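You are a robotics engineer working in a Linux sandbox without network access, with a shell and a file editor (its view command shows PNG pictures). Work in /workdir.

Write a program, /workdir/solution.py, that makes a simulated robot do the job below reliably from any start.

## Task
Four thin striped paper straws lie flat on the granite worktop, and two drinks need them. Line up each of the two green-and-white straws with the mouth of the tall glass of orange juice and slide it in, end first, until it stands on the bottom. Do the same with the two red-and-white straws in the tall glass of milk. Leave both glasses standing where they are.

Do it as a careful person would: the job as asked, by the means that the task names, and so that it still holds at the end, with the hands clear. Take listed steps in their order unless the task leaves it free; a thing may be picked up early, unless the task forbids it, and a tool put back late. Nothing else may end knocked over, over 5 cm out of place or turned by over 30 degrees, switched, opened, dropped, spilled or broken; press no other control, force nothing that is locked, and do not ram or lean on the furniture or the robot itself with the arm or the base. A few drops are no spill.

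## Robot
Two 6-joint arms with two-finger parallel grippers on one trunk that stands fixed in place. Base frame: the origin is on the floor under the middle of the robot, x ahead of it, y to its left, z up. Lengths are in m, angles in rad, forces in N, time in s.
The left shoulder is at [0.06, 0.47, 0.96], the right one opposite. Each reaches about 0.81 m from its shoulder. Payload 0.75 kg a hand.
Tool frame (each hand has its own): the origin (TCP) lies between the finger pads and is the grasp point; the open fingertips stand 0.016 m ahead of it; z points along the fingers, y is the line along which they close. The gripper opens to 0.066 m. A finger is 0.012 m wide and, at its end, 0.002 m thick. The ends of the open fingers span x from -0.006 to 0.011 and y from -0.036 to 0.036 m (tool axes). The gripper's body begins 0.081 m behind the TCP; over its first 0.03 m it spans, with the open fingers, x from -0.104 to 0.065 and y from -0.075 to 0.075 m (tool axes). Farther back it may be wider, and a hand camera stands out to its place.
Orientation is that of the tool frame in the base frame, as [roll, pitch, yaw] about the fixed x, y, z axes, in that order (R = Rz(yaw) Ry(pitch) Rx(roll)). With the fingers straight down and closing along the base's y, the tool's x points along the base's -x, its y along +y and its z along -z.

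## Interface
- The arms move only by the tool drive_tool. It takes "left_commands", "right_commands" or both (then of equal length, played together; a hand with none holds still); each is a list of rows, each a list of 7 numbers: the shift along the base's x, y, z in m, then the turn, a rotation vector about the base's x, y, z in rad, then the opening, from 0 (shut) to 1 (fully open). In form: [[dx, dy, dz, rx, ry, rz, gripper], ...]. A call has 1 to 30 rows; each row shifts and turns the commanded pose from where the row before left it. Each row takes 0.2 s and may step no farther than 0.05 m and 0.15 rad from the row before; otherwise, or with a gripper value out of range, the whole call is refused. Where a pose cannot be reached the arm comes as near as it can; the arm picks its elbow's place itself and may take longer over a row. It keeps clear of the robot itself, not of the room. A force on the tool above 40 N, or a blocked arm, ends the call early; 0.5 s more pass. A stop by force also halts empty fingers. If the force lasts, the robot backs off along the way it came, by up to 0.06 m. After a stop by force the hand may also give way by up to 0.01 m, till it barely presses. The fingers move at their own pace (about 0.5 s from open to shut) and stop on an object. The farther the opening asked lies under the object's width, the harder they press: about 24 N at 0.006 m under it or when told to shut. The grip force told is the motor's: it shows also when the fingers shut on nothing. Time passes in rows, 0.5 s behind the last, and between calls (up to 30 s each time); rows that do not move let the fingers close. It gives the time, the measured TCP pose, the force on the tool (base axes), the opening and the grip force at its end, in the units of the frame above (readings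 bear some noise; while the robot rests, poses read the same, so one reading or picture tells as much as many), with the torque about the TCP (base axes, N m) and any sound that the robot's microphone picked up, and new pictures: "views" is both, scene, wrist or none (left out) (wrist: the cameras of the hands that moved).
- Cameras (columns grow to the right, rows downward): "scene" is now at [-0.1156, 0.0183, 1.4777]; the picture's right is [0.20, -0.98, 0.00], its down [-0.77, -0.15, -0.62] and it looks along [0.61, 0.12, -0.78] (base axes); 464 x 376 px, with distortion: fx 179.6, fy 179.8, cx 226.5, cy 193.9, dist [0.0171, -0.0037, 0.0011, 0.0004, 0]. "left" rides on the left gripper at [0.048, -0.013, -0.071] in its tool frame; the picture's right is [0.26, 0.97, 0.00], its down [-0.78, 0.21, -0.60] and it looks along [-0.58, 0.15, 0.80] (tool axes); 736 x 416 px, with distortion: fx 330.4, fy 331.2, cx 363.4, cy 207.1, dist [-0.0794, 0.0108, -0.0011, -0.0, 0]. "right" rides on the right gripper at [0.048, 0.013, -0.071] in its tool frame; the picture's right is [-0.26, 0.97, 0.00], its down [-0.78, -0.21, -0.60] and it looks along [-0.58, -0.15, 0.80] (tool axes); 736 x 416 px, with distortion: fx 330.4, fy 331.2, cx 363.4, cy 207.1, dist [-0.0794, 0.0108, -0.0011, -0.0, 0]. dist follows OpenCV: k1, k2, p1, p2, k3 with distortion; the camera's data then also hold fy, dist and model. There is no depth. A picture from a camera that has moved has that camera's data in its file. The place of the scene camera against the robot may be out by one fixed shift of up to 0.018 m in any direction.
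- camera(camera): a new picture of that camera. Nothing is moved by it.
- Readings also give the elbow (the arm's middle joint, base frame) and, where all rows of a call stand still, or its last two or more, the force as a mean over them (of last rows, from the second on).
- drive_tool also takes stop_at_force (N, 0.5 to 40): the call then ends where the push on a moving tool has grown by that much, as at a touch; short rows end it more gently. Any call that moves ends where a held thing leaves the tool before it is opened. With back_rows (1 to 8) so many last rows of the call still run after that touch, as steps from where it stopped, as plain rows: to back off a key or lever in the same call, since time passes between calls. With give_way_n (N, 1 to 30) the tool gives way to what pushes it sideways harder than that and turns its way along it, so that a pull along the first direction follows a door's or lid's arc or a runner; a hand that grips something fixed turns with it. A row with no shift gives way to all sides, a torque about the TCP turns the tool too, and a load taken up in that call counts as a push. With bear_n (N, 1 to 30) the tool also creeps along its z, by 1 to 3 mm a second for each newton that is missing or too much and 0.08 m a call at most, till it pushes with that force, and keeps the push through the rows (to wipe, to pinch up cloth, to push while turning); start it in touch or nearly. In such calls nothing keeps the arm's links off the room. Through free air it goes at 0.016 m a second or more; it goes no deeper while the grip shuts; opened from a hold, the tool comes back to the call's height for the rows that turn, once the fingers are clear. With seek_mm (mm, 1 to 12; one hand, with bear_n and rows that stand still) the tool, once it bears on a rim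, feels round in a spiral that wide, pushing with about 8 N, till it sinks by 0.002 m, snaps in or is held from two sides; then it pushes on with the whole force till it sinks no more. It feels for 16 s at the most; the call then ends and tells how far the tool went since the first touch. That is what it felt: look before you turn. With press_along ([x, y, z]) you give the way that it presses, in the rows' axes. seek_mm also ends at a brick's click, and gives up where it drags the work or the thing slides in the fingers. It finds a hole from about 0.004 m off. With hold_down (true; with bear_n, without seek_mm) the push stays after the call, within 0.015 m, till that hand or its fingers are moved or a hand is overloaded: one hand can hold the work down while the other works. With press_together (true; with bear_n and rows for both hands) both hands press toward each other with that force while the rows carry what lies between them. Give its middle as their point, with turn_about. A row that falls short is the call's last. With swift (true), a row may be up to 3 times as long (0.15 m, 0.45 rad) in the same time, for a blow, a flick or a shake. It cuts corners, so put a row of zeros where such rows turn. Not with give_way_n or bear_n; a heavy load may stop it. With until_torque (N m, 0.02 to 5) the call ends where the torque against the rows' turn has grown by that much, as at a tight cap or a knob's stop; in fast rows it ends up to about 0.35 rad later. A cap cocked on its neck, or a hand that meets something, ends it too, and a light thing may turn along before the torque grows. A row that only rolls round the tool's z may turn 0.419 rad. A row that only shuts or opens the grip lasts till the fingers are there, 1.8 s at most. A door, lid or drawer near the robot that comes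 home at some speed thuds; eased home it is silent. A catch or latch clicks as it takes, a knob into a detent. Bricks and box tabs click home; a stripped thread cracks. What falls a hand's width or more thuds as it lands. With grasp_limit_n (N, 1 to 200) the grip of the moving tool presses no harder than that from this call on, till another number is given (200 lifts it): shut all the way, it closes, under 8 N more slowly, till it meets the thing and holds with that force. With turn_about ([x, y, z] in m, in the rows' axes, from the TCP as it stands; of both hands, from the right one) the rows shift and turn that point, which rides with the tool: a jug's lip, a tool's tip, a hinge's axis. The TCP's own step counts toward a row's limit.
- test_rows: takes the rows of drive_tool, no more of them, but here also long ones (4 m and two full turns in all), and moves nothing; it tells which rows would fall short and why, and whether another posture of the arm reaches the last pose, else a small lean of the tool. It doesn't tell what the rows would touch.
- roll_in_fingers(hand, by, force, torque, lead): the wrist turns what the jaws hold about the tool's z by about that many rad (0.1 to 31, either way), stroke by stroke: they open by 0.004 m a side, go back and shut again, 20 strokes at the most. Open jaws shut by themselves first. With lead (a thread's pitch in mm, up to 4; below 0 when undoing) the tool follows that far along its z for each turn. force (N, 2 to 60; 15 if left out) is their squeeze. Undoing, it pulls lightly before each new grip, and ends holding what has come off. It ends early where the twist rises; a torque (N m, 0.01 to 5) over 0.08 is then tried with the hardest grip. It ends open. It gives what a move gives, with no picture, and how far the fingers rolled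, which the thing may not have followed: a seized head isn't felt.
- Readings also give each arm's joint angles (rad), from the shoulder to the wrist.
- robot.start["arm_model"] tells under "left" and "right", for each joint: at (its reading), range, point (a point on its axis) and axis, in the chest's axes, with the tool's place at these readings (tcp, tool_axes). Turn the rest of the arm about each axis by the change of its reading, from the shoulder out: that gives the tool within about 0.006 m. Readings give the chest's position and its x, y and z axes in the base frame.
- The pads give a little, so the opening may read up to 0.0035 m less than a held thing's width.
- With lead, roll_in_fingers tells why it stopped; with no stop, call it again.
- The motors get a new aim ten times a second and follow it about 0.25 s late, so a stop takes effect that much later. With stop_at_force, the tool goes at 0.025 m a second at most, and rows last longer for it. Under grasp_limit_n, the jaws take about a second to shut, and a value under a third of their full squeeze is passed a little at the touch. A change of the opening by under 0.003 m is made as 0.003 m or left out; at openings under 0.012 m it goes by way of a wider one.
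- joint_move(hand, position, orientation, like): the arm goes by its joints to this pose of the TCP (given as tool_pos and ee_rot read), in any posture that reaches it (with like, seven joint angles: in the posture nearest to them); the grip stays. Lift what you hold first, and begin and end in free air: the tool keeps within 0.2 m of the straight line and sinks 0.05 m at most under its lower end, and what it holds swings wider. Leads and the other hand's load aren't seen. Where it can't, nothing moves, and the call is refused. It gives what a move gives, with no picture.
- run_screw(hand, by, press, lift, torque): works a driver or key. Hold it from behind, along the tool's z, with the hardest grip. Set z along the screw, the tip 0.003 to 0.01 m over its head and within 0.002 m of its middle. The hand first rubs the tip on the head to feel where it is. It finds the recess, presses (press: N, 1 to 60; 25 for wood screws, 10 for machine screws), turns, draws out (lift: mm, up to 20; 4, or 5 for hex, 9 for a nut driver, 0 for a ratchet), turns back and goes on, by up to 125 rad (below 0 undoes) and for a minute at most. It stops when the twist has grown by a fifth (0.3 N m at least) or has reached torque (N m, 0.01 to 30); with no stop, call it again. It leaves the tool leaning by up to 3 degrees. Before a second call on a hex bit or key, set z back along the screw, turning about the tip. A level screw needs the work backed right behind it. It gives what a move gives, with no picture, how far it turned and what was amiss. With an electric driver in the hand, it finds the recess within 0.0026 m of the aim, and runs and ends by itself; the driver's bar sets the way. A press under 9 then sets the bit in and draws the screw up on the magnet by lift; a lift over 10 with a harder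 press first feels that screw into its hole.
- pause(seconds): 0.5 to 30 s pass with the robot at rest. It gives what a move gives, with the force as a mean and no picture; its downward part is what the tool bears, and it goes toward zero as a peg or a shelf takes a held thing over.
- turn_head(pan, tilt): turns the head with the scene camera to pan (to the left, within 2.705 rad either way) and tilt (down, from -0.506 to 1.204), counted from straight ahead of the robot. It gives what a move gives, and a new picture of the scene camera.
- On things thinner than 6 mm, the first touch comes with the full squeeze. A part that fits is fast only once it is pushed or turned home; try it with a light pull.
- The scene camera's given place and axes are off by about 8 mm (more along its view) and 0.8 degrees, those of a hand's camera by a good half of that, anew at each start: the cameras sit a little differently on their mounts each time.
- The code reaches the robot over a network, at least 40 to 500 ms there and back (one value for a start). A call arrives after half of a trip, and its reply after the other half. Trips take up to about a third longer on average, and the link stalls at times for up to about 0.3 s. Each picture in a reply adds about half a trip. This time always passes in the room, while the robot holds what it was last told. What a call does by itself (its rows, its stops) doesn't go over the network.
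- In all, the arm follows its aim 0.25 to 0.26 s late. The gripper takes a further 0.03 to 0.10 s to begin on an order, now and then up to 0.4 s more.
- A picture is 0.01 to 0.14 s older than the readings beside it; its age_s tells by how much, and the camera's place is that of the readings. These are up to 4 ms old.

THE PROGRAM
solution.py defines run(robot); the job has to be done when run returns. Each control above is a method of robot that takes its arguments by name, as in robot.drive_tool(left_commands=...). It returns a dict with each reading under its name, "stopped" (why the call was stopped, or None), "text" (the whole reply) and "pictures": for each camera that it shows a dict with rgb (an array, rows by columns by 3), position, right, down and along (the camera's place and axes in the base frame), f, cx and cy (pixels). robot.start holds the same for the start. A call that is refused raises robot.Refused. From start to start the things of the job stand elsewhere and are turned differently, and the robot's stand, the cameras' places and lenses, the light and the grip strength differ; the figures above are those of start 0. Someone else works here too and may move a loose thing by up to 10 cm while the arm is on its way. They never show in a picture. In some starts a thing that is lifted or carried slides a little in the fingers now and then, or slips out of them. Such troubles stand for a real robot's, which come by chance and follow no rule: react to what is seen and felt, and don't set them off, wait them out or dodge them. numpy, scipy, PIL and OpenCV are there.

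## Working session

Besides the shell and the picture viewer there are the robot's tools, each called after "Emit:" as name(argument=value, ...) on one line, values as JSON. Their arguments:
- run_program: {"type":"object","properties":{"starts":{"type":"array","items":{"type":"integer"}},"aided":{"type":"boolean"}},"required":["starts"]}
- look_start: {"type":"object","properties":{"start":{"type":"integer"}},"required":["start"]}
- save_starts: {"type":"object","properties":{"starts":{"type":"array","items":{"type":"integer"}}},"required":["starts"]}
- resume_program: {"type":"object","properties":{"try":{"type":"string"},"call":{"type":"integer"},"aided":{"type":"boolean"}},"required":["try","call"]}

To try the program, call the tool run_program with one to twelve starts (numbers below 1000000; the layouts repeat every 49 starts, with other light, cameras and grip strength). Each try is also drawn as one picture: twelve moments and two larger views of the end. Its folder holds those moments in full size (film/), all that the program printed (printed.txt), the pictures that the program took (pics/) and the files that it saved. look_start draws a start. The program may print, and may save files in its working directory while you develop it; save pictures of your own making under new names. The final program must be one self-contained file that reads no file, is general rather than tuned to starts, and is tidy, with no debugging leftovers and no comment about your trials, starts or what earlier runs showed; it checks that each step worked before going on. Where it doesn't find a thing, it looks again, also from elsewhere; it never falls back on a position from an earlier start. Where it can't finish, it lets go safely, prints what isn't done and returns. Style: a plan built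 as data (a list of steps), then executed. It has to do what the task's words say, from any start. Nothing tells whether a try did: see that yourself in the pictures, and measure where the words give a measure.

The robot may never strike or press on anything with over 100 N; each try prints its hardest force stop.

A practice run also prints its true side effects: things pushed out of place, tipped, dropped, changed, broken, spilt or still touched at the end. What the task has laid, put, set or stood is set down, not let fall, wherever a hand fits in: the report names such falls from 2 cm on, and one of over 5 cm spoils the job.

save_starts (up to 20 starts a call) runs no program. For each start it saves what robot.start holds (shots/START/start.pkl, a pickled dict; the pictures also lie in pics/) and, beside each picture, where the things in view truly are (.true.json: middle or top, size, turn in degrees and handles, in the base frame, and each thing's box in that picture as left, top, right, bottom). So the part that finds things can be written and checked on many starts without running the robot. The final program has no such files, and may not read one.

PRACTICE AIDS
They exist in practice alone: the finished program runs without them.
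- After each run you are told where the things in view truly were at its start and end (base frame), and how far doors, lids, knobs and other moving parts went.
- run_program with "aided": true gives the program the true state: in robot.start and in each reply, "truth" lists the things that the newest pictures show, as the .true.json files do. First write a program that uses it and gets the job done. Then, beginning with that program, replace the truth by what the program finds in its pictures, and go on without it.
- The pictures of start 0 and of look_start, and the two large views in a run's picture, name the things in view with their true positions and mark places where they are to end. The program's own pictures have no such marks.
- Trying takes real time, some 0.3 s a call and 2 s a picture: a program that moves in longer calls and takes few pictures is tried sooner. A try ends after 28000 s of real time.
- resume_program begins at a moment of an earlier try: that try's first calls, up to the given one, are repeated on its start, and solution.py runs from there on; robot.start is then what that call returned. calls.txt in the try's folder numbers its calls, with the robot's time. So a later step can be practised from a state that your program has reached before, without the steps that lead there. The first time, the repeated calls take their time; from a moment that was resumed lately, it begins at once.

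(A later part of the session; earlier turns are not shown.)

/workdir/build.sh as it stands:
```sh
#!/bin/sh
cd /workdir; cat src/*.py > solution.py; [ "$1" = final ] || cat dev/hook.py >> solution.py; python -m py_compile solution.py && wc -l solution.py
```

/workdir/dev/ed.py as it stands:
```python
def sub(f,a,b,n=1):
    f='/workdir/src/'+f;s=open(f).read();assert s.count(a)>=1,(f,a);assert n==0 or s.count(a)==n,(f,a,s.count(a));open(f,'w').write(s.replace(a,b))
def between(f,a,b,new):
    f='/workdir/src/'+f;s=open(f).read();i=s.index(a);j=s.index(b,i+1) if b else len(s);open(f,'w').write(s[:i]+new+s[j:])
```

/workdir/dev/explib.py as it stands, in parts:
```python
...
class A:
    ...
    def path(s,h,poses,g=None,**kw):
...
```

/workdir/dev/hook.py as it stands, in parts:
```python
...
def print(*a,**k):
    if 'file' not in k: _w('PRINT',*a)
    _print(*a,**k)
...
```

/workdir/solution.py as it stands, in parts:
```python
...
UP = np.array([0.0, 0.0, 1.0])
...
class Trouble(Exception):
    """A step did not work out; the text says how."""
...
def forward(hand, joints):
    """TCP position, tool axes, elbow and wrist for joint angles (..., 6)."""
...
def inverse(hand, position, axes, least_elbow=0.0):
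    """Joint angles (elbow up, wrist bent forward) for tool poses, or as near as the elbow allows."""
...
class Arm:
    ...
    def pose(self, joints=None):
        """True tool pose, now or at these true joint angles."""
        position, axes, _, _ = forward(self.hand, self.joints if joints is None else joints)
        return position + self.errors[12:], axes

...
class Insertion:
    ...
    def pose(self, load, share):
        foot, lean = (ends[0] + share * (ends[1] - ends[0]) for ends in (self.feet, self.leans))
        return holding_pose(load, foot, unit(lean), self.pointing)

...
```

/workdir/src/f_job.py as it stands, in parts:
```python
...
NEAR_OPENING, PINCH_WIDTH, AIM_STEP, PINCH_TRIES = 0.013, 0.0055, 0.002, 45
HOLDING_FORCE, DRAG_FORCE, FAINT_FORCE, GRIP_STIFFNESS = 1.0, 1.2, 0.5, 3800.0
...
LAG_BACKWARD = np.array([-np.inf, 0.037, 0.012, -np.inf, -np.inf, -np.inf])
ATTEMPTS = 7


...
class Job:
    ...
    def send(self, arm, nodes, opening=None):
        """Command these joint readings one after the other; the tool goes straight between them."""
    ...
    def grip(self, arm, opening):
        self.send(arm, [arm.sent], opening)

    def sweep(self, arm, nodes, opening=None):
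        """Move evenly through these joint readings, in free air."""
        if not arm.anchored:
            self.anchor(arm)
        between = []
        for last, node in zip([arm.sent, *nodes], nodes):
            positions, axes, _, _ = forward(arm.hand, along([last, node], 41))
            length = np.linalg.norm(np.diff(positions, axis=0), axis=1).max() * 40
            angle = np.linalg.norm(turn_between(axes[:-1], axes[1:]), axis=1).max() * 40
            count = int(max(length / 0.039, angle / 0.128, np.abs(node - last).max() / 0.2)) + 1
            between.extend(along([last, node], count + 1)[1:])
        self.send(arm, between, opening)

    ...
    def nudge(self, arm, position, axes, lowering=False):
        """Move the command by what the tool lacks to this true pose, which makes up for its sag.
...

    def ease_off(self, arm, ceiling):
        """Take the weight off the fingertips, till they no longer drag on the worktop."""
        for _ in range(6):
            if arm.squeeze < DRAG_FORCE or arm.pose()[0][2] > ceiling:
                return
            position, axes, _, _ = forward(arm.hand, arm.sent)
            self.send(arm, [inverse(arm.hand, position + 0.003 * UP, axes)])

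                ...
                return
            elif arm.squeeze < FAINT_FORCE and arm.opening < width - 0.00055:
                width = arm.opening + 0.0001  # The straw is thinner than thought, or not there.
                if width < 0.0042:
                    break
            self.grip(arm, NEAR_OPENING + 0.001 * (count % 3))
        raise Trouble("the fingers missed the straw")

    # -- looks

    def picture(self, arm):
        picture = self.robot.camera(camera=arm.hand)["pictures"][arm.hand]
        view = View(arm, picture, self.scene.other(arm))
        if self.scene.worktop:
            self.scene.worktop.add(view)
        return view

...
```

```bash
cd /workdir && grep -c "PRINT.*passed its limit" runs/02[5-9]*/dev.txt runs/030*/dev.txt runs/037*/dev.txt | grep -v ":0"; ls -d runs/02[5-9]* runs/030* | wc -l; grep -h "PRINT" runs/02[7-9]*/dev.txt runs/030*/dev.txt | sed 's/.*: //' | cut -c1-80 | sort | uniq -c | sort -rn; cat dev/exp_grip5.py
```

```text
runs/029_start7/dev.txt:1
runs/037_start7/dev.txt:4
37
      4 the held thing left the tool; the commanded pose is now the measured one
      2 the straw has shifted in the fingers
      2 the straw did not come up with the fingers
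      1 the straw stopped short of the bottom
      1 the straw or the glass has shifted
      1 the straw is not seen standing in the glass
      1 the force on the tool passed its limit at 40 N (the readings are from after the 
      1 the fingers missed the straw

_SER=[];_close=Job.close_on_straw
def _series(self,arm):
    p,R=arm.pose();rnd=np.random.default_rng(len(_SER)+int(p[0]*1e5));yaw=0.;side=0.;P=p.copy();R0=R.copy()
    for k in range(10):
        pose=arm.pose();n0=_ST['n'];ok=True
        try: _close(self,arm)
        except Trouble as t: ok=False;print(t)
        _SER.append((self.load_colour,k,pose,arm.pose(),n0,_ST['n'],ok,arm.hand));_pk.dump(_SER,open('ser.pkl','wb'))
        self.attempt('x','grip',arm,.026)
        self.rise(arm,.014)
        if k<9:
            yaw=-np.sign(yaw+1e-9)*rnd.choice([1,2,3,4]);side=-np.sign(side+1e-9)*rnd.choice([0.1,1.5,3])*1e-3
            R=about(2,np.radians(yaw))@R0;p=P+side*R0[:,1]
            self.settle(arm,p+.012*UP,R,2)
            self.feel_down(arm,p,R);self.grip(arm,.013)
            if abs(R[2,1])>.1: self.feel_down(arm,p,R)
    self.rise(arm,HOVER+.02)
    raise Trouble('series done')
Job.close_on_straw=_series
def _run(robot):
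    job=Job(robot);job.unfold();job.survey()
    for colour in DRINKS:
        for straw in list(job.scene.lying[colour]):
            try:
                job.withdraw()
                g=job.scene.best_grasp([straw],DRINKS[colour],job.arms)
                if g: job.pinch(g,colour)
            except Trouble as t:
                if 'series' not in str(t): print(colour,t)
                job.attempt('r','recover')
```

```bash
cd /workdir && python - <<'E'
import sys; sys.path.insert(0,'dev')
from ed import *
between('f_job.py','    def ease_off(','    # -- looks','''    def ease_off(self, arm):
        """Take the weight off the fingertips, till they no longer drag on the worktop."""
        ceiling = arm.pose()[0][2] + 0.0005
        for _ in range(6):
            if arm.squeeze < DRAG_FORCE or arm.pose()[0][2] > ceiling:
                return
            position, axes, _, _ = forward(arm.hand, arm.sent)
            self.send(arm, [inverse(arm.hand, position + 0.003 * UP, axes)])

    def close_on_straw(self, arm):
        """Square the straw between the fingers without pressing it, then press it lightly."""
        width, squared = PINCH_WIDTH, False
        position, axes = arm.pose()
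        floor = position[2] - (arm.opening - width) / 2 * abs(axes[2, 1])

        def is_down():
            return arm.pose()[0][2] < floor + 0.0007

        self.ease_off(arm)
        for count in range(PINCH_TRIES):
            narrowest = width - 0.001 if squared else width + 0.0002
            aim = narrowest + (2 * arm.opening - narrowest) % AIM_STEP
            if aim < narrowest + 0.001 and not is_down():
                position, axes = arm.pose()
                self.nudge(arm, np.r_[position[:2], floor - 0.001], axes, lowering=True)
                aim = narrowest + (2 * arm.opening - narrowest) % AIM_STEP
            with contextlib.suppress(Trouble):  # A grip that grazes the straw is told as a loss.
                self.grip(arm, max(aim + 0.0008, width))
            squared = squared or (arm.opening < width + 0.00085 and is_down())
            if arm.opening > width + 0.00035:
                self.ease_off(arm)
            elif arm.squeeze > HOLDING_FORCE and arm.opening - arm.squeeze / GRIP_STIFFNESS < width - 0.0002:
                return
            elif arm.squeeze < FAINT_FORCE and arm.opening < width - 0.00055 and is_down():
                width = arm.opening + 0.0001  # The straw is thinner than thought, or not there.
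                if width < 0.0042:
                    break
            self.grip(arm, NEAR_OPENING + 0.001 * (count % 3))
        raise Trouble("the fingers missed the straw")

''')
sub('f_job.py','''            count = int(max(length / 0.039, angle / 0.128, np.abs(node - last).max() / 0.2)) + 1
''','''            rows = max(length / 0.039, angle / 0.128, np.abs(node - last).max() / 0.2)
            count = int(rows * (2 if min(last[2], node[2]) < STRETCHED else 1)) + 1
''')
sub('f_job.py','''ATTEMPTS = 7
''','''STRETCHED = 0.7  # With the elbow straighter than this, a brisk move reads as a great force.
ATTEMPTS = 8
''')
E
cat dev/t48.py; ./build.sh; cat dev/exp_grip5.py >> solution.py
```

```text
import pickle,sys,glob,numpy as np
from scipy.spatial.transform import Rotation as Ro
tot=[];shown=0
for d in sorted(glob.glob('/workdir/runs/%s_start*'%sys.argv[1])):
    S=pickle.load(open(d+'/ser.pkl','rb'));EV=pickle.load(open(d+'/log.pkl','rb'))[0]
    dts=[b[2]['t']-a[2]['t'] for a,b in zip(EV,EV[1:]) if 't' in a[2] and 't' in b[2]];med=np.median(dts)
    for col,k,(p,R),(p2,R2),n0,n1,ok,h in S:
        out=[];last=13;z0=EV[n0][2][h+'_tool_pos'][2];nc=0;ev=0;ne=0
        for i in range(n0+1,n1+1):
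            n,kw,r=EV[i];Rw=np.array(kw[h+'_commands']);g=Rw[-1,-1]*66;dt=r['t']-EV[i-1][2]['t'];mv=np.abs(Rw[:,:3]).sum()>1e-5
            if mv: out.append('e%.1f/%.1f(%+.1f)'%(r[h+'_opening']*1e3,r[h+'_grasp_force'],(r[h+'_tool_pos'][2]-z0)*1e3));ne+=1
            elif g<10:
                e=med+2>dt>med+.5 or r[h+'_grasp_force']>8 or r['stopped'];ev+=bool(e);nc+=1
                out.append('[%.1f]%.1f:%.1f/%.1f%s'%(EV[i-1][2][h+'_opening']*1e3,g,r[h+'_opening']*1e3,r[h+'_grasp_force'],'*%.1fs'%dt if e else ''))
        tot.append((ok,nc,ev,ne,(EV[n1][2][h+'_tool_pos'][2]-z0)*1e3,EV[n1][2][h+'_grasp_force']))
        if (not ok or ev) and shown<int(sys.argv[2]): shown+=1;print(d[-7:],h[0],k,'roll %.0f pitch %.0f'%(np.degrees(R[2,1]),np.degrees(R[2,0])),'f0 %.1f'%EV[n0][2][h+'_grasp_force'],ok,nc,' '.join(out[:14]),'...' if len(out)>14 else '',' '.join(out[14:][-3:]))
T=np.array(tot,float);print(len(T),'ok',T[:,0].mean(),'closings',np.percentile(T[T[:,0]==1,1],[10,50,75,90,99]),'events',T[:,2].sum(),'eases',T[:,3].mean(),'rise ok',np.percentile(T[T[:,0]==1,4],[5,50,75,90,99]).round(1),'f',np.percentile(T[T[:,0]==1,5],[5,50,95]))
1623 solution.py
```

Emit:
run_program(starts=[27,22,28,21,31], aided=true)

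```text
start 27: the program ran to its end; ended at 1150 s after 895 calls; force stops 1, the hardest at 40 N; side effects: none; picture: runs/038_start27/film.png
truly, at the start (base frame, m): paper straw middle [0.532, 0.154, 0.903], turned -176.0 degrees; glass top [0.469, 0.094, 0.914], turned -169.0 degrees; paper straw middle [0.323, 0.222, 0.903], turned 111.0 degrees; paper straw middle [0.293, -0.123, 0.903], turned 102.0 degrees; glass top [0.512, 0.003, 0.914], turned -170.0 degrees; paper straw middle [0.432, -0.281, 0.903], turned 94.0 degrees; tall glass middle [0.469, 0.094, 0.975], turned -169.0 degrees; tall glass middle [0.512, 0.003, 0.975], turned -170.0 degrees; top island storage unit drawer middle [0.502, -0.12, 0.78], slid to 0.0 (shut 0.0, open 0.475); dial middle [0.61, -0.33, 0.948], turned to 0.0 degrees (shut 0.0, open 355.0)
truly, at the end (base frame, m): paper straw middle [0.534, 0.14, 0.903], turned -180.0 degrees; glass top [0.469, 0.094, 0.914], turned -169.0 degrees; paper straw middle [0.318, 0.219, 0.903], turned 110.0 degrees; paper straw middle [0.297, -0.123, 0.903], turned 100.0 degrees; glass top [0.512, 0.003, 0.914], turned -170.0 degrees; paper straw middle [0.432, -0.281, 0.903], turned 94.0 degrees; tall glass middle [0.512, 0.003, 0.975], turned -170.0 degrees; top island storage unit drawer middle [0.502, -0.12, 0.78], slid to 0.0 (shut 0.0, open 0.475); dial middle [0.61, -0.33, 0.948], turned to 0.0 degrees (shut 0.0, open 355.0); tall glass middle [0.469, 0.094, 0.975], turned -169.0 degrees; kitchen timer middle [0.61, -0.33, 0.917], turned -80.0 degrees; second island storage unit drawer middle [0.502, -0.12, 0.636], slid to 0.0 (shut 0.0, open 0.475)
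truly, parts that move: top island storage unit drawer slides from 0 (shut) to 475 (open) mm: 0 at the start, 0 to 0 on the way, 0 at the end; dial turns from 0 (shut) to 355 (open) degrees: 0 at the start, 0 to 0 on the way, 0 at the end; kitchen scale tare button slides from 0 (shut) to 2 (open) mm: -0 at the start, -0 to -0 on the way, -0 at the end; right island crockery cupboard door turns from 0 (shut) to 108 (open) degrees: 0 at the start, 0 to 0 on the way, 0 at the end; peeler swivel turns from -30 (shut) to 30 (open) degrees: 18.7 at the start, 18.7 to 18.7 on the way, 18.7 at the end; second island storage unit drawer slides from 0 (shut) to 475 (open) mm: 0 at the start, 0 to 0 on the way, 0 at the end
the fingers missed the straw
the fingers missed the straw
the fingers missed the straw
the fingers missed the straw
green the left arm stopped: stopped in row 1 (left hand): the force on the tool passed its limit at 40 N (the readings are from after the stop); the commanded pose is now the measured one
red the left arm stopped: out of reach

start 22: the program ran to its end; ended at 1659 s after 1598 calls; force stops 0; side effects: none; picture: runs/038_start22/film.png
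truly, at the start (base frame, m): paper straw middle [0.48, 0.318, 0.903], turned -97.0 degrees; glass top [0.62, 0.219, 0.914], turned 106.0 degrees; paper straw middle [0.406, 0.313, 0.903], turned -94.0 degrees; paper straw middle [0.401, 0.006, 0.903], turned -69.0 degrees; glass top [0.586, 0.051, 0.914], turned -117.0 degrees; paper straw middle [0.614, -0.157, 0.903], turned 133.0 degrees; tall glass middle [0.586, 0.051, 0.975], turned -117.0 degrees; tall glass middle [0.62, 0.219, 0.975], turned 106.0 degrees; top island storage unit drawer middle [0.502, -0.07, 0.78], slid to 0.0 (shut 0.0, open 0.475); dial middle [0.61, -0.28, 0.948], turned to 0.0 degrees (shut 0.0, open 355.0); kitchen timer middle [0.61, -0.28, 0.917], turned -80.0 degrees
truly, at the end (base frame, m): paper straw middle [0.486, 0.32, 0.903], turned -102.0 degrees; paper straw middle [0.412, 0.314, 0.903], turned -98.0 degrees; paper straw middle [0.401, 0.006, 0.903], turned -69.0 degrees; paper straw middle [0.629, -0.142, 0.903], turned 134.0 degrees; tall glass middle [0.586, 0.051, 0.975], turned -117.0 degrees; tall glass middle [0.62, 0.219, 0.975], turned 106.0 degrees; top island storage unit drawer middle [0.502, -0.07, 0.78], slid to 0.0 (shut 0.0, open 0.475); second island storage unit drawer middle [0.502, -0.07, 0.636], slid to 0.0 (shut 0.0, open 0.475); dial middle [0.61, -0.28, 0.948], turned to 0.0 degrees (shut 0.0, open 355.0); kitchen timer middle [0.61, -0.28, 0.917], turned -80.0 degrees
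truly, parts that move: top island storage unit drawer slides from 0 (shut) to 475 (open) mm: 0 at the start, 0 to 0 on the way, 0 at the end; dial turns from 0 (shut) to 355 (open) degrees: 0 at the start, 0 to 0 on the way, 0 at the end; kitchen scale tare button slides from 0 (shut) to 2 (open) mm: -0 at the start, -0 to -0 on the way, -0 at the end; second island storage unit drawer slides from 0 (shut) to 475 (open) mm: 0 at the start, 0 to 0 on the way, 0 at the end; third island storage unit drawer slides from 0 (shut) to 475 (open) mm: 0 at the start, 0 to 0 on the way, 0 at the end
the fingers missed the straw
the fingers missed the straw
the fingers missed the straw
the fingers missed the straw
the fingers missed the straw
the fingers missed the straw

start 28: the program ran to its end; ended at 1216 s after 1168 calls; force stops 1, the hardest at 40 N; side effects: none; picture: runs/038_start28/film.png
truly, at the start (base frame, m): paper straw middle [0.489, 0.232, 0.903], turned -156.0 degrees; glass top [0.414, 0.089, 0.914], turned -156.0 degrees; paper straw middle [0.306, 0.191, 0.903], turned 111.0 degrees; paper straw middle [0.468, -0.005, 0.903], turned -2.0 degrees; glass top [0.616, -0.014, 0.914], turned 101.0 degrees; paper straw middle [0.478, -0.232, 0.903], turned -146.0 degrees; tall glass middle [0.414, 0.089, 0.975], turned -156.0 degrees; tall glass middle [0.616, -0.014, 0.975], turned 101.0 degrees; top island storage unit drawer middle [0.502, -0.12, 0.78], slid to 0.0 (shut 0.0, open 0.475); dial middle [0.61, -0.33, 0.948], turned to 0.0 degrees (shut 0.0, open 355.0); kitchen timer middle [0.61, -0.33, 0.917], turned -80.0 degrees
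truly, at the end (base frame, m): paper straw middle [0.488, 0.228, 0.903], turned -152.0 degrees; glass top [0.414, 0.089, 0.914], turned -156.0 degrees; paper straw middle [0.306, 0.191, 0.903], turned 111.0 degrees; paper straw middle [0.472, 0.026, 0.903], turned -1.0 degrees; glass top [0.616, -0.014, 0.914], turned 101.0 degrees; paper straw middle [0.479, -0.233, 0.903], turned -147.0 degrees; tall glass middle [0.414, 0.089, 0.975], turned -156.0 degrees; tall glass middle [0.616, -0.014, 0.975], turned 101.0 degrees; top island storage unit drawer middle [0.502, -0.12, 0.78], slid to 0.0 (shut 0.0, open 0.475); second island storage unit drawer middle [0.502, -0.12, 0.636], slid to 0.0 (shut 0.0, open 0.475); vegetable peeler middle [0.757, 0.16, 0.943], turned -150.0 degrees; dial middle [0.61, -0.33, 0.948], turned to 0.0 degrees (shut 0.0, open 355.0)
truly, parts that move: top island storage unit drawer slides from 0 (shut) to 475 (open) mm: 0 at the start, 0 to 0 on the way, 0 at the end; dial turns from 0 (shut) to 355 (open) degrees: 0 at the start, 0 to 0 on the way, 0 at the end; kitchen scale tare button slides from 0 (shut) to 2 (open) mm: -0 at the start, -0 to -0 on the way, -0 at the end; second island storage unit drawer slides from 0 (shut) to 475 (open) mm: 0 at the start, 0 to 0 on the way, 0 at the end
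x: the left arm stopped: out of reach
green the left arm stopped: stopped in row 2 (left hand): the force on the tool passed its limit at 40 N (the readings are from after the stop); the commanded pose is now the measured one
green the left arm stopped: out of reach
the fingers missed the straw
the fingers missed the straw
the fingers missed the straw
the fingers missed the straw

start 21: the program ran to its end; ended at 1099 s after 1126 calls; force stops 1, the hardest at 40 N; side effects: none; picture: runs/038_start21/film.png
truly, at the start (base frame, m): paper straw middle [0.514, 0.031, 0.903], turned 4.0 degrees; glass top [0.636, -0.097, 0.914], turned -30.0 degrees; paper straw middle [0.325, 0.118, 0.903], turned 76.0 degrees; paper straw middle [0.347, -0.122, 0.903], turned 88.0 degrees; glass top [0.434, -0.08, 0.914], turned -132.0 degrees; paper straw middle [0.583, -0.308, 0.903], turned -170.0 degrees; tall glass middle [0.434, -0.08, 0.975], turned -132.0 degrees; tall glass middle [0.636, -0.097, 0.975], turned -30.0 degrees; top island storage unit drawer middle [0.502, -0.22, 0.78], slid to 0.0 (shut 0.0, open 0.475); dial middle [0.61, -0.43, 0.948], turned to 0.0 degrees (shut 0.0, open 355.0); kitchen timer middle [0.61, -0.43, 0.917], turned -80.0 degrees
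truly, at the end (base frame, m): paper straw middle [0.513, 0.033, 0.903], turned 7.0 degrees; glass top [0.636, -0.097, 0.914], turned -30.0 degrees; paper straw middle [0.341, 0.116, 0.903], turned 71.0 degrees; paper straw middle [0.353, -0.121, 0.903], turned 84.0 degrees; glass top [0.434, -0.08, 0.914], turned -132.0 degrees; paper straw middle [0.585, -0.315, 0.903], turned -174.0 degrees; dial middle [0.61, -0.43, 0.948], turned to 0.0 degrees (shut 0.0, open 355.0); kitchen timer middle [0.61, -0.43, 0.917], turned -80.0 degrees; top island storage unit drawer middle [0.502, -0.22, 0.78], slid to 0.0 (shut 0.0, open 0.475); tall glass middle [0.434, -0.08, 0.975], turned -132.0 degrees; tall glass middle [0.636, -0.097, 0.975], turned -30.0 degrees; kitchen scale middle [0.82, -0.38, 0.909], turned -94.0 degrees; second island storage unit drawer middle [0.502, -0.22, 0.636], slid to 0.0 (shut 0.0, open 0.475)
truly, parts that move: top island storage unit drawer slides from 0 (shut) to 475 (open) mm: 0 at the start, 0 to 0 on the way, 0 at the end; dial turns from 0 (shut) to 355 (open) degrees: 0 at the start, 0 to 0 on the way, 0 at the end; kitchen scale tare button slides from 0 (shut) to 2 (open) mm: -0 at the start, -0 to -0 on the way, -0 at the end; second island storage unit drawer slides from 0 (shut) to 475 (open) mm: 0 at the start, 0 to 0 on the way, 0 at the end; right island crockery cupboard door turns from 0 (shut) to 108 (open) degrees: 0 at the start, 0 to 0 on the way, 0 at the end; third island storage unit drawer slides from 0 (shut) to 475 (open) mm: 0 at the start, 0 to 0 on the way, 0 at the end
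the left arm stopped: out of reach
green the left arm stopped: stopped in row 3 (left hand): the force on the tool passed its limit at 40 N (the readings are from after the stop); the commanded pose is now the measured one

start 31: the program ran to its end; ended at 1553 s after 1617 calls; force stops 1, the hardest at 40 N; side effects: none; picture: runs/038_start31/film.png
truly, at the start (base frame, m): paper straw middle [0.511, 0.231, 0.903], turned 114.0 degrees; glass top [0.675, 0.147, 0.914], turned 27.0 degrees; paper straw middle [0.515, 0.057, 0.903], turned 39.0 degrees; paper straw middle [0.46, -0.119, 0.903], turned -38.0 degrees; glass top [0.658, -0.026, 0.914], turned -91.0 degrees; paper straw middle [0.596, -0.235, 0.903], turned 11.0 degrees; tall glass middle [0.675, 0.147, 0.975], turned 27.0 degrees; tall glass middle [0.658, -0.026, 0.975], turned -91.0 degrees
truly, at the end (base frame, m): paper straw middle [0.501, 0.228, 0.903], turned 110.0 degrees; glass top [0.675, 0.147, 0.914], turned 27.0 degrees; paper straw middle [0.529, 0.039, 0.903], turned 38.0 degrees; paper straw middle [0.457, -0.124, 0.903], turned -41.0 degrees; glass top [0.658, -0.026, 0.914], turned -91.0 degrees; paper straw middle [0.595, -0.238, 0.903], turned 9.0 degrees; dial middle [0.71, -0.33, 0.948], turned to 0.0 degrees (shut 0.0, open 355.0); kitchen timer middle [0.71, -0.33, 0.917], turned -80.0 degrees; tall glass middle [0.658, -0.026, 0.975], turned -91.0 degrees; top island storage unit drawer middle [0.602, -0.12, 0.78], slid to 0.0 (shut 0.0, open 0.475); kitchen scale tare button middle [0.83, -0.329, 0.919], slid to -0.0 (shut 0.0, open 0.002); second island storage unit drawer middle [0.602, -0.12, 0.636], slid to 0.0 (shut 0.0, open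 0.475); kitchen scale middle [0.92, -0.28, 0.909], turned -94.0 degrees; tall glass middle [0.675, 0.147, 0.975], turned 27.0 degrees
truly, parts that move: dial turns from 0 (shut) to 355 (open) degrees: 0 at the start, 0 to 0 on the way, 0 at the end; right island crockery cupboard door turns from 0 (shut) to 108 (open) degrees: 0 at the start, 0 to 0 on the way, 0 at the end; top island storage unit drawer slides from 0 (shut) to 475 (open) mm: 0 at the start, 0 to 0 on the way, 0 at the end; second island storage unit drawer slides from 0 (shut) to 475 (open) mm: 0 at the start, 0 to 0 on the way, 0 at the end; kitchen scale tare button slides from 0 (shut) to 2 (open) mm: -0 at the start, -0 to -0 on the way, -0 at the end; third island storage unit drawer slides from 0 (shut) to 475 (open) mm: 0 at the start, 0 to 0 on the way, 0 at the end
x: the left arm stopped: stopped in row 1 (left hand): the force on the tool passed its limit at 40 N (the readings are from after the stop); the commanded pose is now the measured one
the fingers missed the straw
the fingers missed the straw
the fingers missed the straw
the fingers missed the straw
the fingers missed the straw
the fingers missed the straw
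```

```bash
cd /workdir; ./build.sh; python dev/t48.py 038 12 | cut -c1-330; grep -n "passed its limit" runs/038*/dev.txt | grep REPLY | cut -c1-60
```

```text
1623 solution.py
start21 r 3 roll -0 pitch -10 f0 1.1 True 7 [13.5]7.8:7.3/1.0 [13.5]7.8:7.0/0.6*1.4s [14.0]6.8:6.2/0.8 [15.1]7.0:6.2/0.2 [13.2]7.2:6.2/0.2 [14.3]5.5:6.5/0.1 [15.4]5.6:5.4/1.8  
start21 l 0 roll -15 pitch 0 f0 0.5 True 16 e13.2/0.8(+0.0) [13.2]7.2:7.0/0.5 [12.4]7.6:7.0/0.1 [13.8]8.4:7.6/0.0 [14.6]8.0:7.0/0.0 e13.2/0.2(+0.2) [13.2]7.2:8.4/0.8 [13.8]8.4:7.8/0.0 [14.6]8.0:7.3/0.1 e13.5/0.4(+0.4) [13.5]7.8:9.2/1.5 e8.9/0.6(-0.3) [13.5]7.8:7.0/0.0 e15.1/1.0(+0.4) ... e5.7/0.0(-0.6) e14.3/0.1(+0.6) [14.3]5.5:
start21 l 2 roll -15 pitch -0 f0 1.7 False 15 e12.7/0.0(+0.0) [12.7]8.2:7.3/0.0 e13.5/0.3(+0.0) [13.5]7.8:7.0/0.0 e14.3/0.9(+0.1) [14.3]7.4:7.0/0.2 [14.6]8.0:7.3/0.0 [13.5]7.8:7.0/0.1 [13.8]8.4:7.8/0.0 e14.6/0.1(+0.1) [14.6]8.0:7.6/0.1 e13.2/0.0(+0.0) [13.2]7.2:6.7/0.6 [13.5]7.8:7.0/0.0 ... [12.7]6.2:7.6/1.5 e7.0/0.0(-0.8) [13.8
start22 r 2 roll 15 pitch -20 f0 1.4 False 45 e13.1/0.4(+0.1) e13.5/0.4(+0.1) [13.5]7.8:6.8/0.0 e12.0/0.1(-0.3) [12.0]6.8:6.3/0.4 e13.1/0.0(-0.2) [13.1]7.0:6.1/0.1 [13.1]7.0:5.9/0.0 [11.0]6.8:6.1/0.1 [12.0]6.8:6.1/0.1 [12.9]6.6:5.9/0.2 e11.8/0.1(-0.5) [11.8]6.4:5.5/0.2 [12.0]6.8:6.1/0.1 ... [12.9]6.6:5.9/0.5 [11.2]7.2:6.1/0.0 [1
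start22 r 3 roll 15 pitch -19 f0 0.5 False 18 [12.7]8.2:7.8/0.7 [13.1]7.0:6.1/0.0 [14.6]8.0:7.2/0.0 [15.4]7.6:6.8/0.4 [13.5]7.8:7.0/0.1 [14.3]7.4:8.4/0.8 [14.4]7.6:6.8/0.2 [12.7]8.2:7.4/0.1 [12.3]7.4:6.5/0.0 [14.6]8.0:6.8/0.1 [11.8]8.4:8.9/0.0 [12.9]6.6:5.5/0.0 [14.1]7.0:6.3/0.1 [12.0]6.8:5.9/0.0 ... [13.9]6.6:7.2/0.1 [12.2]5.2:
start22 r 4 roll 15 pitch -19 f0 0.1 False 17 e13.7/0.6(+0.0) [13.7]8.2:7.4/0.0 e12.3/0.1(+0.1) [12.3]7.4:6.8/0.1 [12.7]8.2:6.8/0.1 e13.3/0.1(+0.3) [13.3]7.4:6.8/0.4 e11.4/0.0(-0.1) [11.4]7.6:6.3/0.1 e12.9/0.0(+0.1) [12.9]6.6:5.5/0.1 e12.9/0.1(+0.2) [12.9]6.6:6.1/0.5 [11.2]7.2:8.0/0.1 ... [13.5]5.8:4.9/0.1 e11.2/0.1(-0.1) [11.2]
start22 r 6 roll 15 pitch -19 f0 0.1 False 28 e12.3/0.0(+0.0) [12.3]7.4:6.8/0.2 [11.4]7.6:6.3/0.1 e13.1/0.1(+0.3) [13.1]7.0:6.3/0.6 [13.9]6.6:5.9/0.1 e10.6/0.1(-0.1) [10.6]6.0:5.3/0.0 [12.0]6.8:5.1/0.0 [12.9]6.6:5.1/0.1 [11.8]6.4:4.6/0.1 [11.6]6.0:5.5/0.8 [12.7]6.2:5.9/1.0 [10.6]6.0:5.3/0.1 ... [11.8]6.4:5.1/0.1 e12.9/0.0(+0.3) 
start22 r 8 roll 15 pitch -19 f0 0.1 False 6 e12.9/0.1(-0.2) [12.9]6.6:6.3/0.9 [12.2]7.2:6.1/0.0 e12.5/0.0(-0.1) [12.5]5.8:4.2/0.2 [13.5]5.8:4.0/0.1 [11.6]6.0:5.3/0.2 [12.3]5.4:3.6/0.0  
start22 r 9 roll 15 pitch -20 f0 0.1 False 45 e11.2/0.1(-0.1) [11.2]7.2:6.7/0.1 [10.8]8.4:8.0/0.0 e12.7/0.1(+0.1) [12.7]8.2:7.4/0.1 e13.7/0.0(+0.5) [13.7]8.2:7.2/0.3 e12.2/0.0(+0.3) [12.2]7.2:7.0/2.1 e6.3/0.1(-0.5) e13.1/0.0(+0.3) [13.1]7.0:6.8/1.3 e6.5/0.4(-0.9) e14.1/0.1(+0.5) ... e11.8/0.3(+0.1) [11.8]6.4:6.1/1.2 e5.3/0.1(-0.
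start27 l 1 roll 21 pitch 9 f0 0.1 False 19 e12.9/0.1(-0.3) [12.9]6.6:7.4/0.0 e13.3/0.0(-0.1) [13.3]7.4:8.2/0.1 e13.7/0.1(-0.1) [13.7]8.2:6.6/0.0 [14.8]8.4:7.8/0.0 [12.5]7.8:7.0/0.1 e13.3/0.1(+0.0) [13.3]7.4:5.9/0.2 [15.2]7.2:6.2/0.0 [12.9]6.6:6.2/0.0 [14.0]6.8:5.9/0.0 [14.8]6.4:5.9/0.2 ... [12.9]6.6:4.7/0.1 e13.3/0.2(-0.3) [13.
start27 l 2 roll 21 pitch 9 f0 0.1 False 12 e12.9/0.0(-0.2) [12.9]6.6:7.0/0.1 e12.5/0.0(+0.0) [12.5]7.8:6.6/0.2 [13.7]8.2:7.0/0.0 [14.8]8.4:8.2/0.1 e12.5/0.0(-0.2) [12.5]7.8:8.2/0.0 e13.3/0.1(-0.1) [13.3]7.4:7.8/0.1 [13.7]8.2:8.2/0.1 e12.1/0.1(+0.0) [12.1]7.0:5.9/0.1 [12.9]6.6:5.1/0.0 ... [11.3]5.5:4.3/0.1 e12.9/0.0(-0.1) [12.9]
start27 l 3 roll 22 pitch 9 f0 0.1 False 4 e12.1/0.1(-0.3) [12.1]7.0:5.5/0.0 e11.3/0.0(-0.2) [11.3]5.5:4.3/0.0 [13.3]5.4:5.5/0.1 e14.0/0.1(+0.0) [14.0]4.8:3.5/0.0  
161 ok 0.8695652173913043 closings [ 3.    8.   12.   18.   32.61] events 2.0 eases 3.987577639751553 rise ok [-1.1  0.   0.2  0.3  0.8] f [1.1   1.6   2.505]
runs/038_start21/dev.txt:751: 565.5    REPLY stopped in row 
runs/038_start27/dev.txt:846: 765.1    REPLY stopped in row 
runs/038_start28/dev.txt:222: 209.8    REPLY stopped in row 
runs/038_start31/dev.txt:761: 529.7    REPLY stopped in row 
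```

```bash
cd /workdir && cat dev/t49.py; python - <<'E'
import pickle
S=pickle.load(open('runs/038_start27/ser.pkl','rb'))
for s in S: print(s[0],s[1],s[2][0].round(4),s[3][0].round(4),s[4:], round(s[2][1][2,1],2))
E
```

```text
import pickle,sys,glob,numpy as np
d='/workdir/runs/'+sys.argv[1]
S=pickle.load(open(d+'/ser.pkl','rb'));EV=pickle.load(open(d+'/log.pkl','rb'))[0]
for col,k,(p,R),(p2,R2),n0,n1,ok,h in S[int(sys.argv[2]):int(sys.argv[3])]:
    out=[];z0=EV[n0][2][h+'_tool_pos'][2]
    for i in range(n0+1,n1+1):
        n,kw,r=EV[i];Rw=np.array(kw[h+'_commands']);g=Rw[-1,-1]*66;dt=r['t']-EV[i-1][2]['t'];mv=np.abs(Rw[:,:3]).sum()>1e-5
        if mv: out.append('e%.1f/%.1f(%+.1f)'%(r[h+'_opening']*1e3,r[h+'_grasp_force'],(r[h+'_tool_pos'][2]-z0)*1e3))
        elif g<10 and (r[h+'_opening']<.0057 or dt>1.35 or r[h+'_grasp_force']>.6): out.append('%.1f:%.1f/%.1f%s'%(g,r[h+'_opening']*1e3,r[h+'_grasp_force'],'*%.1fs'%dt if dt>1.35 else ''))
    print(h[0],k,'#%d'%n0,'z %.1f>%.1f'%(p[2]*1e3-916,p2[2]*1e3-916),'rp %.1f %.1f'%(np.degrees(R[2,1]),np.degrees(R[2,0])),'f0 %.1f F %.0f'%(EV[n0][2][h+'_grasp_force'],EV[n0][2][h+'_contact_force'][2]),ok,' '.join(out[:12]))
green 0 [0.2983 0.2963 0.9156] [0.2969 0.2972 0.9158] (45, 58, True, 'left') -0.0
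green 1 [0.2976 0.2975 0.9156] [0.2964 0.2973 0.9157] (70, 84, True, 'left') -0.0
green 2 [0.2985 0.2959 0.9156] [0.2965 0.2964 0.9158] (96, 119, True, 'left') -0.0
green 3 [0.2969 0.2959 0.9155] [0.2964 0.2968 0.9156] (131, 141, True, 'left') -0.0
green 4 [0.3    0.2974 0.9156] [0.299  0.2988 0.9159] (153, 160, True, 'left') -0.0
green 5 [0.2955 0.2956 0.9156] [0.2955 0.2982 0.9158] (172, 189, True, 'left') -0.0
green 6 [0.2956 0.2963 0.9157] [0.2954 0.2964 0.9159] (201, 217, True, 'left') -0.0
green 7 [0.2949 0.2951 0.9157] [0.2942 0.2966 0.916 ] (229, 266, True, 'left') -0.0
green 8 [0.298  0.2961 0.9159] [0.2956 0.2949 0.9156] (278, 307, True, 'left') -0.0
green 9 [0.2958 0.2959 0.9157] [0.2948 0.297  0.9163] (319, 332, True, 'left') -0.0
green 0 [0.6208 0.1653 0.9176] [0.6207 0.1584 0.916 ] (353, 396, True, 'left') 0.37
green 1 [0.6205 0.1685 0.9179] [0.6191 0.1649 0.9158] (407, 453, False, 'left') 0.37
green 2 [0.6206 0.1634 0.9177] [0.6195 0.1612 0.9157] (467, 498, False, 'left') 0.37
green 3 [0.6193 0.1665 0.9179] [0.6185 0.1663 0.9159] (512, 522, False, 'left') 0.38
green 4 [0.6199 0.1629 0.918 ] [0.6193 0.1667 0.9158] (536, 566, False, 'left') 0.37
red 0 [ 0.317  -0.199   0.9141] [ 0.3163 -0.1999  0.9143] (596, 612, True, 'right') 0.0
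red 1 [ 0.3187 -0.1986  0.9144] [ 0.3186 -0.1993  0.9143] (624, 676, True, 'right') 0.0
red 2 [ 0.3146 -0.1998  0.9141] [ 0.3153 -0.2002  0.9141] (688, 704, True, 'right') 0.0
red 3 [ 0.3168 -0.1986  0.9142] [ 0.3164 -0.199   0.9142] (717, 746, True, 'right') 0.0
red 4 [ 0.3127 -0.1995  0.9142] [ 0.3133 -0.2009  0.9145] (758, 775, True, 'right') 0.0
red 5 [ 0.3165 -0.1991  0.9142] [ 0.3165 -0.1998  0.9146] (786, 798, True, 'right') 0.0
red 6 [ 0.3135 -0.1996  0.9142] [ 0.3131 -0.2     0.9144] (810, 816, True, 'right') 0.0
red 7 [ 0.3183 -0.1996  0.9143] [ 0.3177 -0.2003  0.914 ] (828, 838, True, 'right') 0.0
red 8 [ 0.3149 -0.1987  0.9142] [ 0.3148 -0.2005  0.9143] (850, 856, True, 'right') 0.0
red 9 [ 0.3193 -0.1985  0.9144] [ 0.3182 -0.1986  0.9142] (869, 892, True, 'right') 0.0
```

```bash
cd /workdir && grep -E "#(35[0-9]|3[6-9][0-9]|40[0-9]|41[0-9]|42[0-5]) " runs/038_start27/dev.txt | sed 's/ q \[.*//' | cut -c1-140; echo; grep -E "#(56[0-9]|57[0-2]) " runs/038_start27/dev.txt | sed 's/ q \[.*//' | cut -c1-140
```

```text
 483.8    #350 l p [0.6211 0.1653 0.9187] lag [-0.2  3.3 -7.7] [  4  -4  31   1 -19   6] F 0 op 13.0/12.9/0.1 
 485.0    #351 l p [0.6206 0.1655 0.9177] lag [1.7 3.3 4.3] [ 7 -6 -1 -4  3 -1] F 14 op 13.0/12.5/0.2 
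 486.1    #352 l p [0.6209 0.165  0.9176] lag [-0.3  4.6  7.7] [  8 -18  10  -5   8  -4] F 16 op 13.0/13.3/1.4 
 487.2    #353 l p [0.6208 0.1653 0.9176] lag [1.9 3.1 4.2] [  6 -15  18  -2 -15   3] F 10 op 13.0/12.5/0.1 
 488.2    #354 l p [0.6206 0.1662 0.9168] lag [1.7 4.  3.4] [  7 -17  24  -1 -17   7] F 8 op 7.8/7.0/0.2 
 489.9    #355 l p [0.6206 0.1643 0.9178] lag [1.7 2.1 4.4] [  5 -15  17  -5 -15   7] F -1 op 13.0/12.9/0.0 
 491.2    #356 l p [0.6206 0.1647 0.9176] lag [ 3.8  1.4 11. ] [  5 -22  12  -4 -20   5] F 8 op 13.0/12.5/0.0 
 492.3    #357 l p [0.6206 0.1662 0.9166] lag [ 3.8  3.  10. ] [  7 -18   6  -1 -11   6] F 9 op 7.8/6.6/0.0 
 493.5    #358 l p [0.6205 0.1633 0.9178] lag [ 3.6  0.1 11.2] [  5 -19   6  -8 -17   9] F 10 op 14.0/13.7/0.1 
 494.7    #359 l p [0.6205 0.1647 0.9169] lag [ 3.7  1.5 10.3] [  6 -18   5  -7 -13   9] F 10 op 8.2/8.6/0.0 
 496.2    #360 l p [0.6205 0.1629 0.918 ] lag [ 3.6 -0.4 11.4] [  4 -19   5  -9 -17   6] F 7 op 15.0/13.3/0.1 
 497.2    #361 l p [0.6206 0.1628 0.9179] lag [ 3.8 -0.5 14.2] [  4 -18  -5  -9  -8   3] F 14 op 15.0/13.7/0.0 
 498.3    #362 l p [0.6206 0.1641 0.9165] lag [ 3.8  0.9 12.8] [  5 -19   0  -5 -10   4] F 17 op 8.2/6.6/0.0 
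 499.5    #363 l p [0.6206 0.1622 0.9175] lag [ 3.8 -1.1 13.8] [  4 -18  -4 -11 -11   7] F 11 op 13.0/11.7/0.0 
 501.1    #364 l p [0.6204 0.1636 0.9164] lag [ 3.6  0.4 12.7] [  5 -17  -3  -7  -7   7] F 18 op 8.2/6.6/0.1 
 502.1    #365 l p [0.6204 0.1612 0.9177] lag [ 3.6 -2.1 14. ] [  2 -19  -2 -10 -14   6] F 15 op 14.0/12.5/0.0 
 503.3    #366 l p [0.6204 0.163  0.9164] lag [ 3.6 -0.2 12.7] [  5 -15  -6  -9  -6   7] F 8 op 7.8/6.2/0.0 
 504.6    #367 l p [0.6204 0.1601 0.9179] lag [ 3.6 -3.2 14.2] [  1 -16  -7 -12 -12   7] F 11 op 15.0/13.7/0.0 
 505.6    #368 l p [0.6204 0.16   0.9179] lag [ 3.7 -3.3 16.8] [  1 -18 -12 -11  -8   5] F 15 op 15.0/14.0/0.1 
 506.9    #369 l p [0.6204 0.1619 0.9163] lag [ 3.7 -1.4 15.2] [  3 -15 -14  -9  -2   4] F 17 op 6.8/5.9/0.0 
 508.4    #370 l p [0.6204 0.1597 0.9175] lag [ 3.7 -3.6 16.4] [  0 -19  -8 -12 -12   5] F 19 op 13.0/11.7/0.1 
 509.4    #371 l p [0.6204 0.1597 0.9174] lag [ 3.7 -3.6 18.6] [  0 -22  -9 -11 -10   3] F 21 op 13.0/11.7/0.1 
 510.5    #372 l p [0.6206 0.1617 0.9163] lag [ 3.9 -1.6 17.5] [  2 -23  -5  -7 -10   2] F 19 op 6.2/5.9/0.6 
 511.8    #373 l p [0.6202 0.1593 0.9176] lag [ 3.5 -4.  18.8] [  0 -24  -6 -11 -13   3] F 11 op 14.0/12.1/0.1 
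 513.0    #374 l p [0.6201 0.1616 0.9162] lag [ 3.4 -1.7 17.4] [  3 -28   4 -12 -16   5] F 10 op 7.0/5.9/0.0 
 514.3    #375 l p [0.6201 0.1583 0.918 ] lag [ 3.4 -5.  19.2] [ -1 -25  -4 -16 -16   5] F 12 op 15.0/13.3/0.0 
 515.3    #376 l p [0.6201 0.1583 0.9178] lag [ 3.5 -5.  21.7] [ -1 -28  -7 -14 -13   1] F 21 op 15.0/13.3/0.0 
 516.6    #377 l p [0.6201 0.1603 0.9163] lag [ 3.5 -3.  20.2] [  1 -26  -8 -11  -8   0] F 16 op 5.5/5.1/1.0 
 517.8    #378 l p [0.62   0.1581 0.9176] lag [ 3.4 -5.2 21.5] [ -1 -27  -7 -14 -13   3] F 15 op 13.0/11.3/0.0 
 518.8    #379 l p [0.62   0.158  0.9176] lag [ 3.5 -5.3 23.9] [ -2 -30 -11 -13  -9   1] F 20 op 13.0/11.7/0.0 
 519.9    #380 l p [0.6203 0.16   0.9162] lag [ 3.8 -3.3 22.5] [  0 -29  -8 -10  -8   0] F 20 op 6.2/6.2/0.0 
 521.1    #381 l p [0.6201 0.1569 0.9178] lag [ 3.6 -6.4 24. ] [ -3 -31  -7 -15 -16   2] F 20 op 14.0/12.9/0.1 
 522.3    #382 l p [0.6201 0.1597 0.9165] lag [ 3.6 -3.6 22.8] [  1 -34   1 -13 -16   4] F 23 op 6.6/6.6/0.0 
 523.4    #383 l p [0.62   0.1565 0.918 ] lag [ 3.5 -6.8 24.2] [ -3 -33  -4 -18 -19   4] F 13 op 15.0/13.7/0.0 
 524.5    #384 l p [0.62   0.1564 0.918 ] lag [ 3.6 -7.  26.9] [ -3 -33 -13 -17 -10   1] F 16 op 15.0/13.7/0.1 
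 525.8    #385 l p [0.6203 0.1593 0.9163] lag [ 3.9 -4.1 25.2] [  0 -35  -6 -12 -11   3] F 24 op 6.2/5.5/0.1 
 527.0    #386 l p [0.6201 0.1566 0.9174] lag [ 3.7 -6.8 26.3] [ -3 -37  -4 -15 -19   3] F 20 op 13.0/11.7/0.0 
 528.1    #387 l p [0.6201 0.1566 0.9174] lag [ 3.8 -6.8 28.4] [ -3 -37 -10 -15 -13   1] F 20 op 13.0/11.7/0.1 
 529.3    #388 l p [0.6201 0.1587 0.9163] lag [ 3.8 -4.7 27.3] [ -1 -35 -13 -10  -5   0] F 16 op 6.2/5.5/0.1 
 530.5    #389 l p [0.62   0.1556 0.9177] lag [ 3.7 -7.8 28.7] [ -5 -37  -9 -14 -15   0] F 24 op 14.0/12.9/0.1 
 531.6    #390 l p [0.6201 0.159  0.9163] lag [ 3.8 -4.4 27.3] [ -1 -39  -4 -12 -12   2] F 21 op 6.6/5.5/0.1 
 533.0    #391 l p [0.6202 0.1557 0.9179] lag [ 3.9 -7.7 28.9] [ -5 -33 -18 -14  -8   1] F 14 op 15.0/13.3/0.1 
 534.0    #392 l p [0.6202 0.1557 0.9179] lag [ 4.1 -7.7 31.5] [ -5 -36 -22 -13  -3  -1] F 24 op 15.0/13.3/0.0 
 537.6    #393 l p [0.6203 0.1591 0.9162] lag [ 4.2 -4.3 29.8] [  1 -40  -9 -17  -7   5] F 27 op 5.5/5.5/0.1 
 538.8    #394 l p [0.6203 0.1565 0.9171] lag [ 4.2 -6.9 30.7] [ -3 -38 -15 -17  -8   1] F 27 op 13.0/11.3/0.2 
 539.9    #395 l p [0.6203 0.1565 0.9171] lag [ 4.3 -6.9 32.5] [ -2 -39 -18 -19  -5   1] F 27 op 13.0/11.3/0.1 
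 540.9    #396 l p [0.6207 0.1584 0.916 ] lag [ 4.7 -5.  31.4] [  0 -39 -15 -14  -4   1] F 27 op 5.5/5.1/2.1 
 542.1    #397 l p [0.6202 0.1504 0.9201] lag [  4.1 -13.1  35.5] [-10 -42 -17 -24 -20   3] F 21 op 26.0/23.8/0.2 
 543.3    #398 l p [0.6208 0.1497 0.9202] lag [ -1.2 -11.2  15.4] [-10 -19  -3 -23 -15   5] F 8 op 26.0/24.6/0.1 
 544.6    #399 l p [0.6183 0.1648 0.9199] lag [ -5.9 -13.4   1.3] [-19  -6  12 -16 -15  -3] F 1 op 26.0/25.0/0.1 
 545.9    #400 l p [0.6254 0.1824 0.9206] lag [ -1.7   1.1 -33.9] [  0  44  19   2 -11   2] F 1 op 26.0/26.1/0.1 
 547.1    #401 l p [0.6221 0.1757 0.9206] lag [  1.6   7.9 -25.5] [11 33 13  5 -5  3] F 2 op 26.0/26.1/0.1 
 548.3    #402 l p [0.6187 0.1679 0.9204] lag [ 0.3  7.5 -6.4] [10 -2 22  4 -2  3] F 3 op 26.0/26.1/0.6 
 549.4    #403 l p [0.6183 0.1679 0.9203] lag [ -2.2   0.2 -25.8] [-2 35 10  4 -4  1] F -5 op 26.0/25.7/0.1 
 550.6    #404 l p [0.6181 0.1689 0.9191] lag [ -2.4   1.2 -27. ] [  0  32  21   1 -10   9] F 2 op 13.0/12.9/0.2 
 551.8    #405 l p [0.6188 0.1686 0.9181] lag [-3.7  1.5 -9.6] [-1  4 18  2  3  6] F -2 op 13.0/12.9/0.0 
 553.1    #406 l p [0.62   0.1681 0.9177] lag [-2.2  0.6 -1.7] [ 0  2 -1 -1 12  0] F 11 op 13.0/12.9/0.0 
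 554.1    #407 l p [0.6205 0.1685 0.9179] lag [-2.   1.4 -9.8] [ 0  9 11  3  0  4] F -3 op 13.0/12.9/0.1 
 555.4    #408 l p [0.6208 0.1686 0.9176] lag [-0.7  1.1 -5.6] [ 0  5  6  3 -1  3] F 13 op 13.0/12.9/0.1 
 556.7    #409 l p [0.6205 0.169  0.917 ] lag [-1.   1.4 -6.2] [ 1  4 12 -1 -3  5] F 7 op 6.6/7.4/0.0 
 558.3    #410 l p [0.6202 0.1674 0.9181] lag [-1.3 -0.2 -5.1] [ 0  4  8 -5 -3  7] F -2 op 13.0/13.3/0.1 
 559.4    #411 l p [0.6204 0.1676 0.9178] lag [-0.7 -0.2 -1.6] [ 1 -3 11 -5 -7  8] F 14 op 13.0/13.3/0.0 
 560.4    #412 l p [0.6202 0.1685 0.9168] lag [-0.8  0.7 -2.6] [ 1 -3 15 -3 -8  4] F 11 op 7.4/8.2/0.1 
 562.4    #413 l p [0.6202 0.1665 0.9181] lag [-0.9 -1.3 -1.3] [-1 -3 11 -7 -9  4] F -1 op 14.0/14.0/0.1 
 563.7    #414 l p [0.6204 0.1668 0.9178] lag [ 0.3 -1.5  3.3] [  1  -5   2 -11  -5   5] F 14 op 14.0/13.7/0.1 
 564.9    #415 l p [0.6205 0.1683 0.9168] lag [0.4 0.  2.3] [ 2 -6  7 -8 -7  6] F 9 op 8.2/6.6/0.0 
 566.5    #416 l p [0.6202 0.1657 0.9185] lag [ 0.1 -2.6  4. ] [  0  -6   3 -13  -7   5] F -2 op 15.0/14.8/0.0 
 568.0    #417 l p [0.6198 0.1661 0.917 ] lag [-0.3 -2.2  2.5] [  1  -5   6 -14  -8  10] F 1 op 8.4/7.8/0.0 
 569.7    #418 l p [0.6197 0.1649 0.9179] lag [-0.4 -3.4  3.4] [ -1  -7   6 -16 -10  10] F -2 op 13.0/12.5/0.0 
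 570.9    #419 l p [0.6197 0.165  0.9178] lag [-0.4 -3.3  3.3] [ -1  -6   6 -15  -9   9] F 2 op 7.8/7.0/0.1 
 573.1    #420 l p [0.6196 0.1645 0.9182] lag [-0.5 -3.8  3.7] [ -2  -6   4 -15  -9   9] F -2 op 14.0/14.0/0.1 
 574.1    #421 l p [0.6198 0.165  0.9179] lag [-0.2 -3.2  6.1] [ -1  -9   2 -13  -6   3] F 8 op 14.0/13.3/0.1 
 575.3    #422 l p [0.6197 0.1667 0.9163] lag [-0.3 -1.5  4.5] [-1 -8  3 -5 -3  1] F 5 op 7.4/5.9/0.2 
 577.4    #423 l p [0.6195 0.1641 0.9185] lag [-0.5 -4.1  6.7] [-4 -7 -5 -9 -1  1] F -1 op 15.0/15.2/0.2 
 578.6    #424 l p [0.619  0.1649 0.9166] lag [-1.  -3.3  4.8] [ -3  -9   4 -10  -5   7] F -1 op 7.2/6.2/0.0 
 579.9    #425 l p [0.619  0.163  0.9179] lag [-1.  -5.2  6.1] [ -4 -10   4 -15  -9   4] F -0 op 13.0/12.9/0.1 

 746.1    #560 l p [0.6194 0.163  0.9178] lag [ 6.3 -3.1 29.2] [  2 -47   8 -12 -31   7] F 20 op 14.0/12.5/0.0 
 747.3    #561 l p [0.6195 0.1663 0.916 ] lag [ 6.4  0.2 27.5] [  6 -47  11  -7 -26   7] F 22 op 5.8/4.3/0.1 
 748.6    #562 l p [0.6193 0.1625 0.9181] lag [ 6.2 -3.6 29.5] [  2 -50  12 -13 -36   7] F 18 op 15.0/13.7/0.0 
 749.8    #563 l p [0.6193 0.1625 0.918 ] lag [ 7.8 -4.3 34.6] [  2 -51   0 -12 -30   9] F 22 op 15.0/13.7/0.0 
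 751.1    #564 l p [0.6193 0.1667 0.9158] lag [ 7.8 -0.1 32.5] [  6 -51   2  -6 -22   7] F 28 op 4.4/3.9/0.0 
 752.5    #565 l p [0.6195 0.1633 0.9174] lag [ 8.  -3.5 34. ] [  2 -51   2 -10 -30   8] F 26 op 13.0/11.3/0.1 
 753.5    #566 l p [0.6193 0.1667 0.9158] lag [ 7.8 -0.1 32.5] [  6 -52   6  -5 -26   6] F 26 op 5.4/3.5/0.1 
 754.7    #567 l p [0.6192 0.1583 0.9201] lag [ 7.7 -8.6 36.7] [ -4 -52  -3 -16 -37  11] F 16 op 26.0/23.8/0.1 
 756.0    #568 l p [0.6193 0.1578 0.9202] lag [ 4.4 -7.5 21.6] [ -4 -34   9 -19 -38  18] F 10 op 26.0/24.6/0.0 
 757.0    #569 l p [0.6149 0.164  0.9202] lag [ -2.  -11.5  11.9] [-15 -37  41 -14 -50  10] F 6 op 26.0/25.0/0.0 
 758.0    #570 l p [0.6149 0.1645 0.9201] lag [ -7.6 -15.1   3.8] [-24 -26  42 -12 -35   2] F 7 op 26.0/25.4/0.0 
 759.3    #571 l p [0.615  0.1655 0.9198] lag [ -7.  -20.2  19.9] [-27 -35  12 -25 -19   1] F 22 op 26.0/24.6/0.1 
 760.3    #572 l p [0.6153 0.1654 0.9198] lag [-12.2 -23.1  23.5] [-30 -43  15 -39   0  -1] F 14 op 26.0/25.0/0.1 
```

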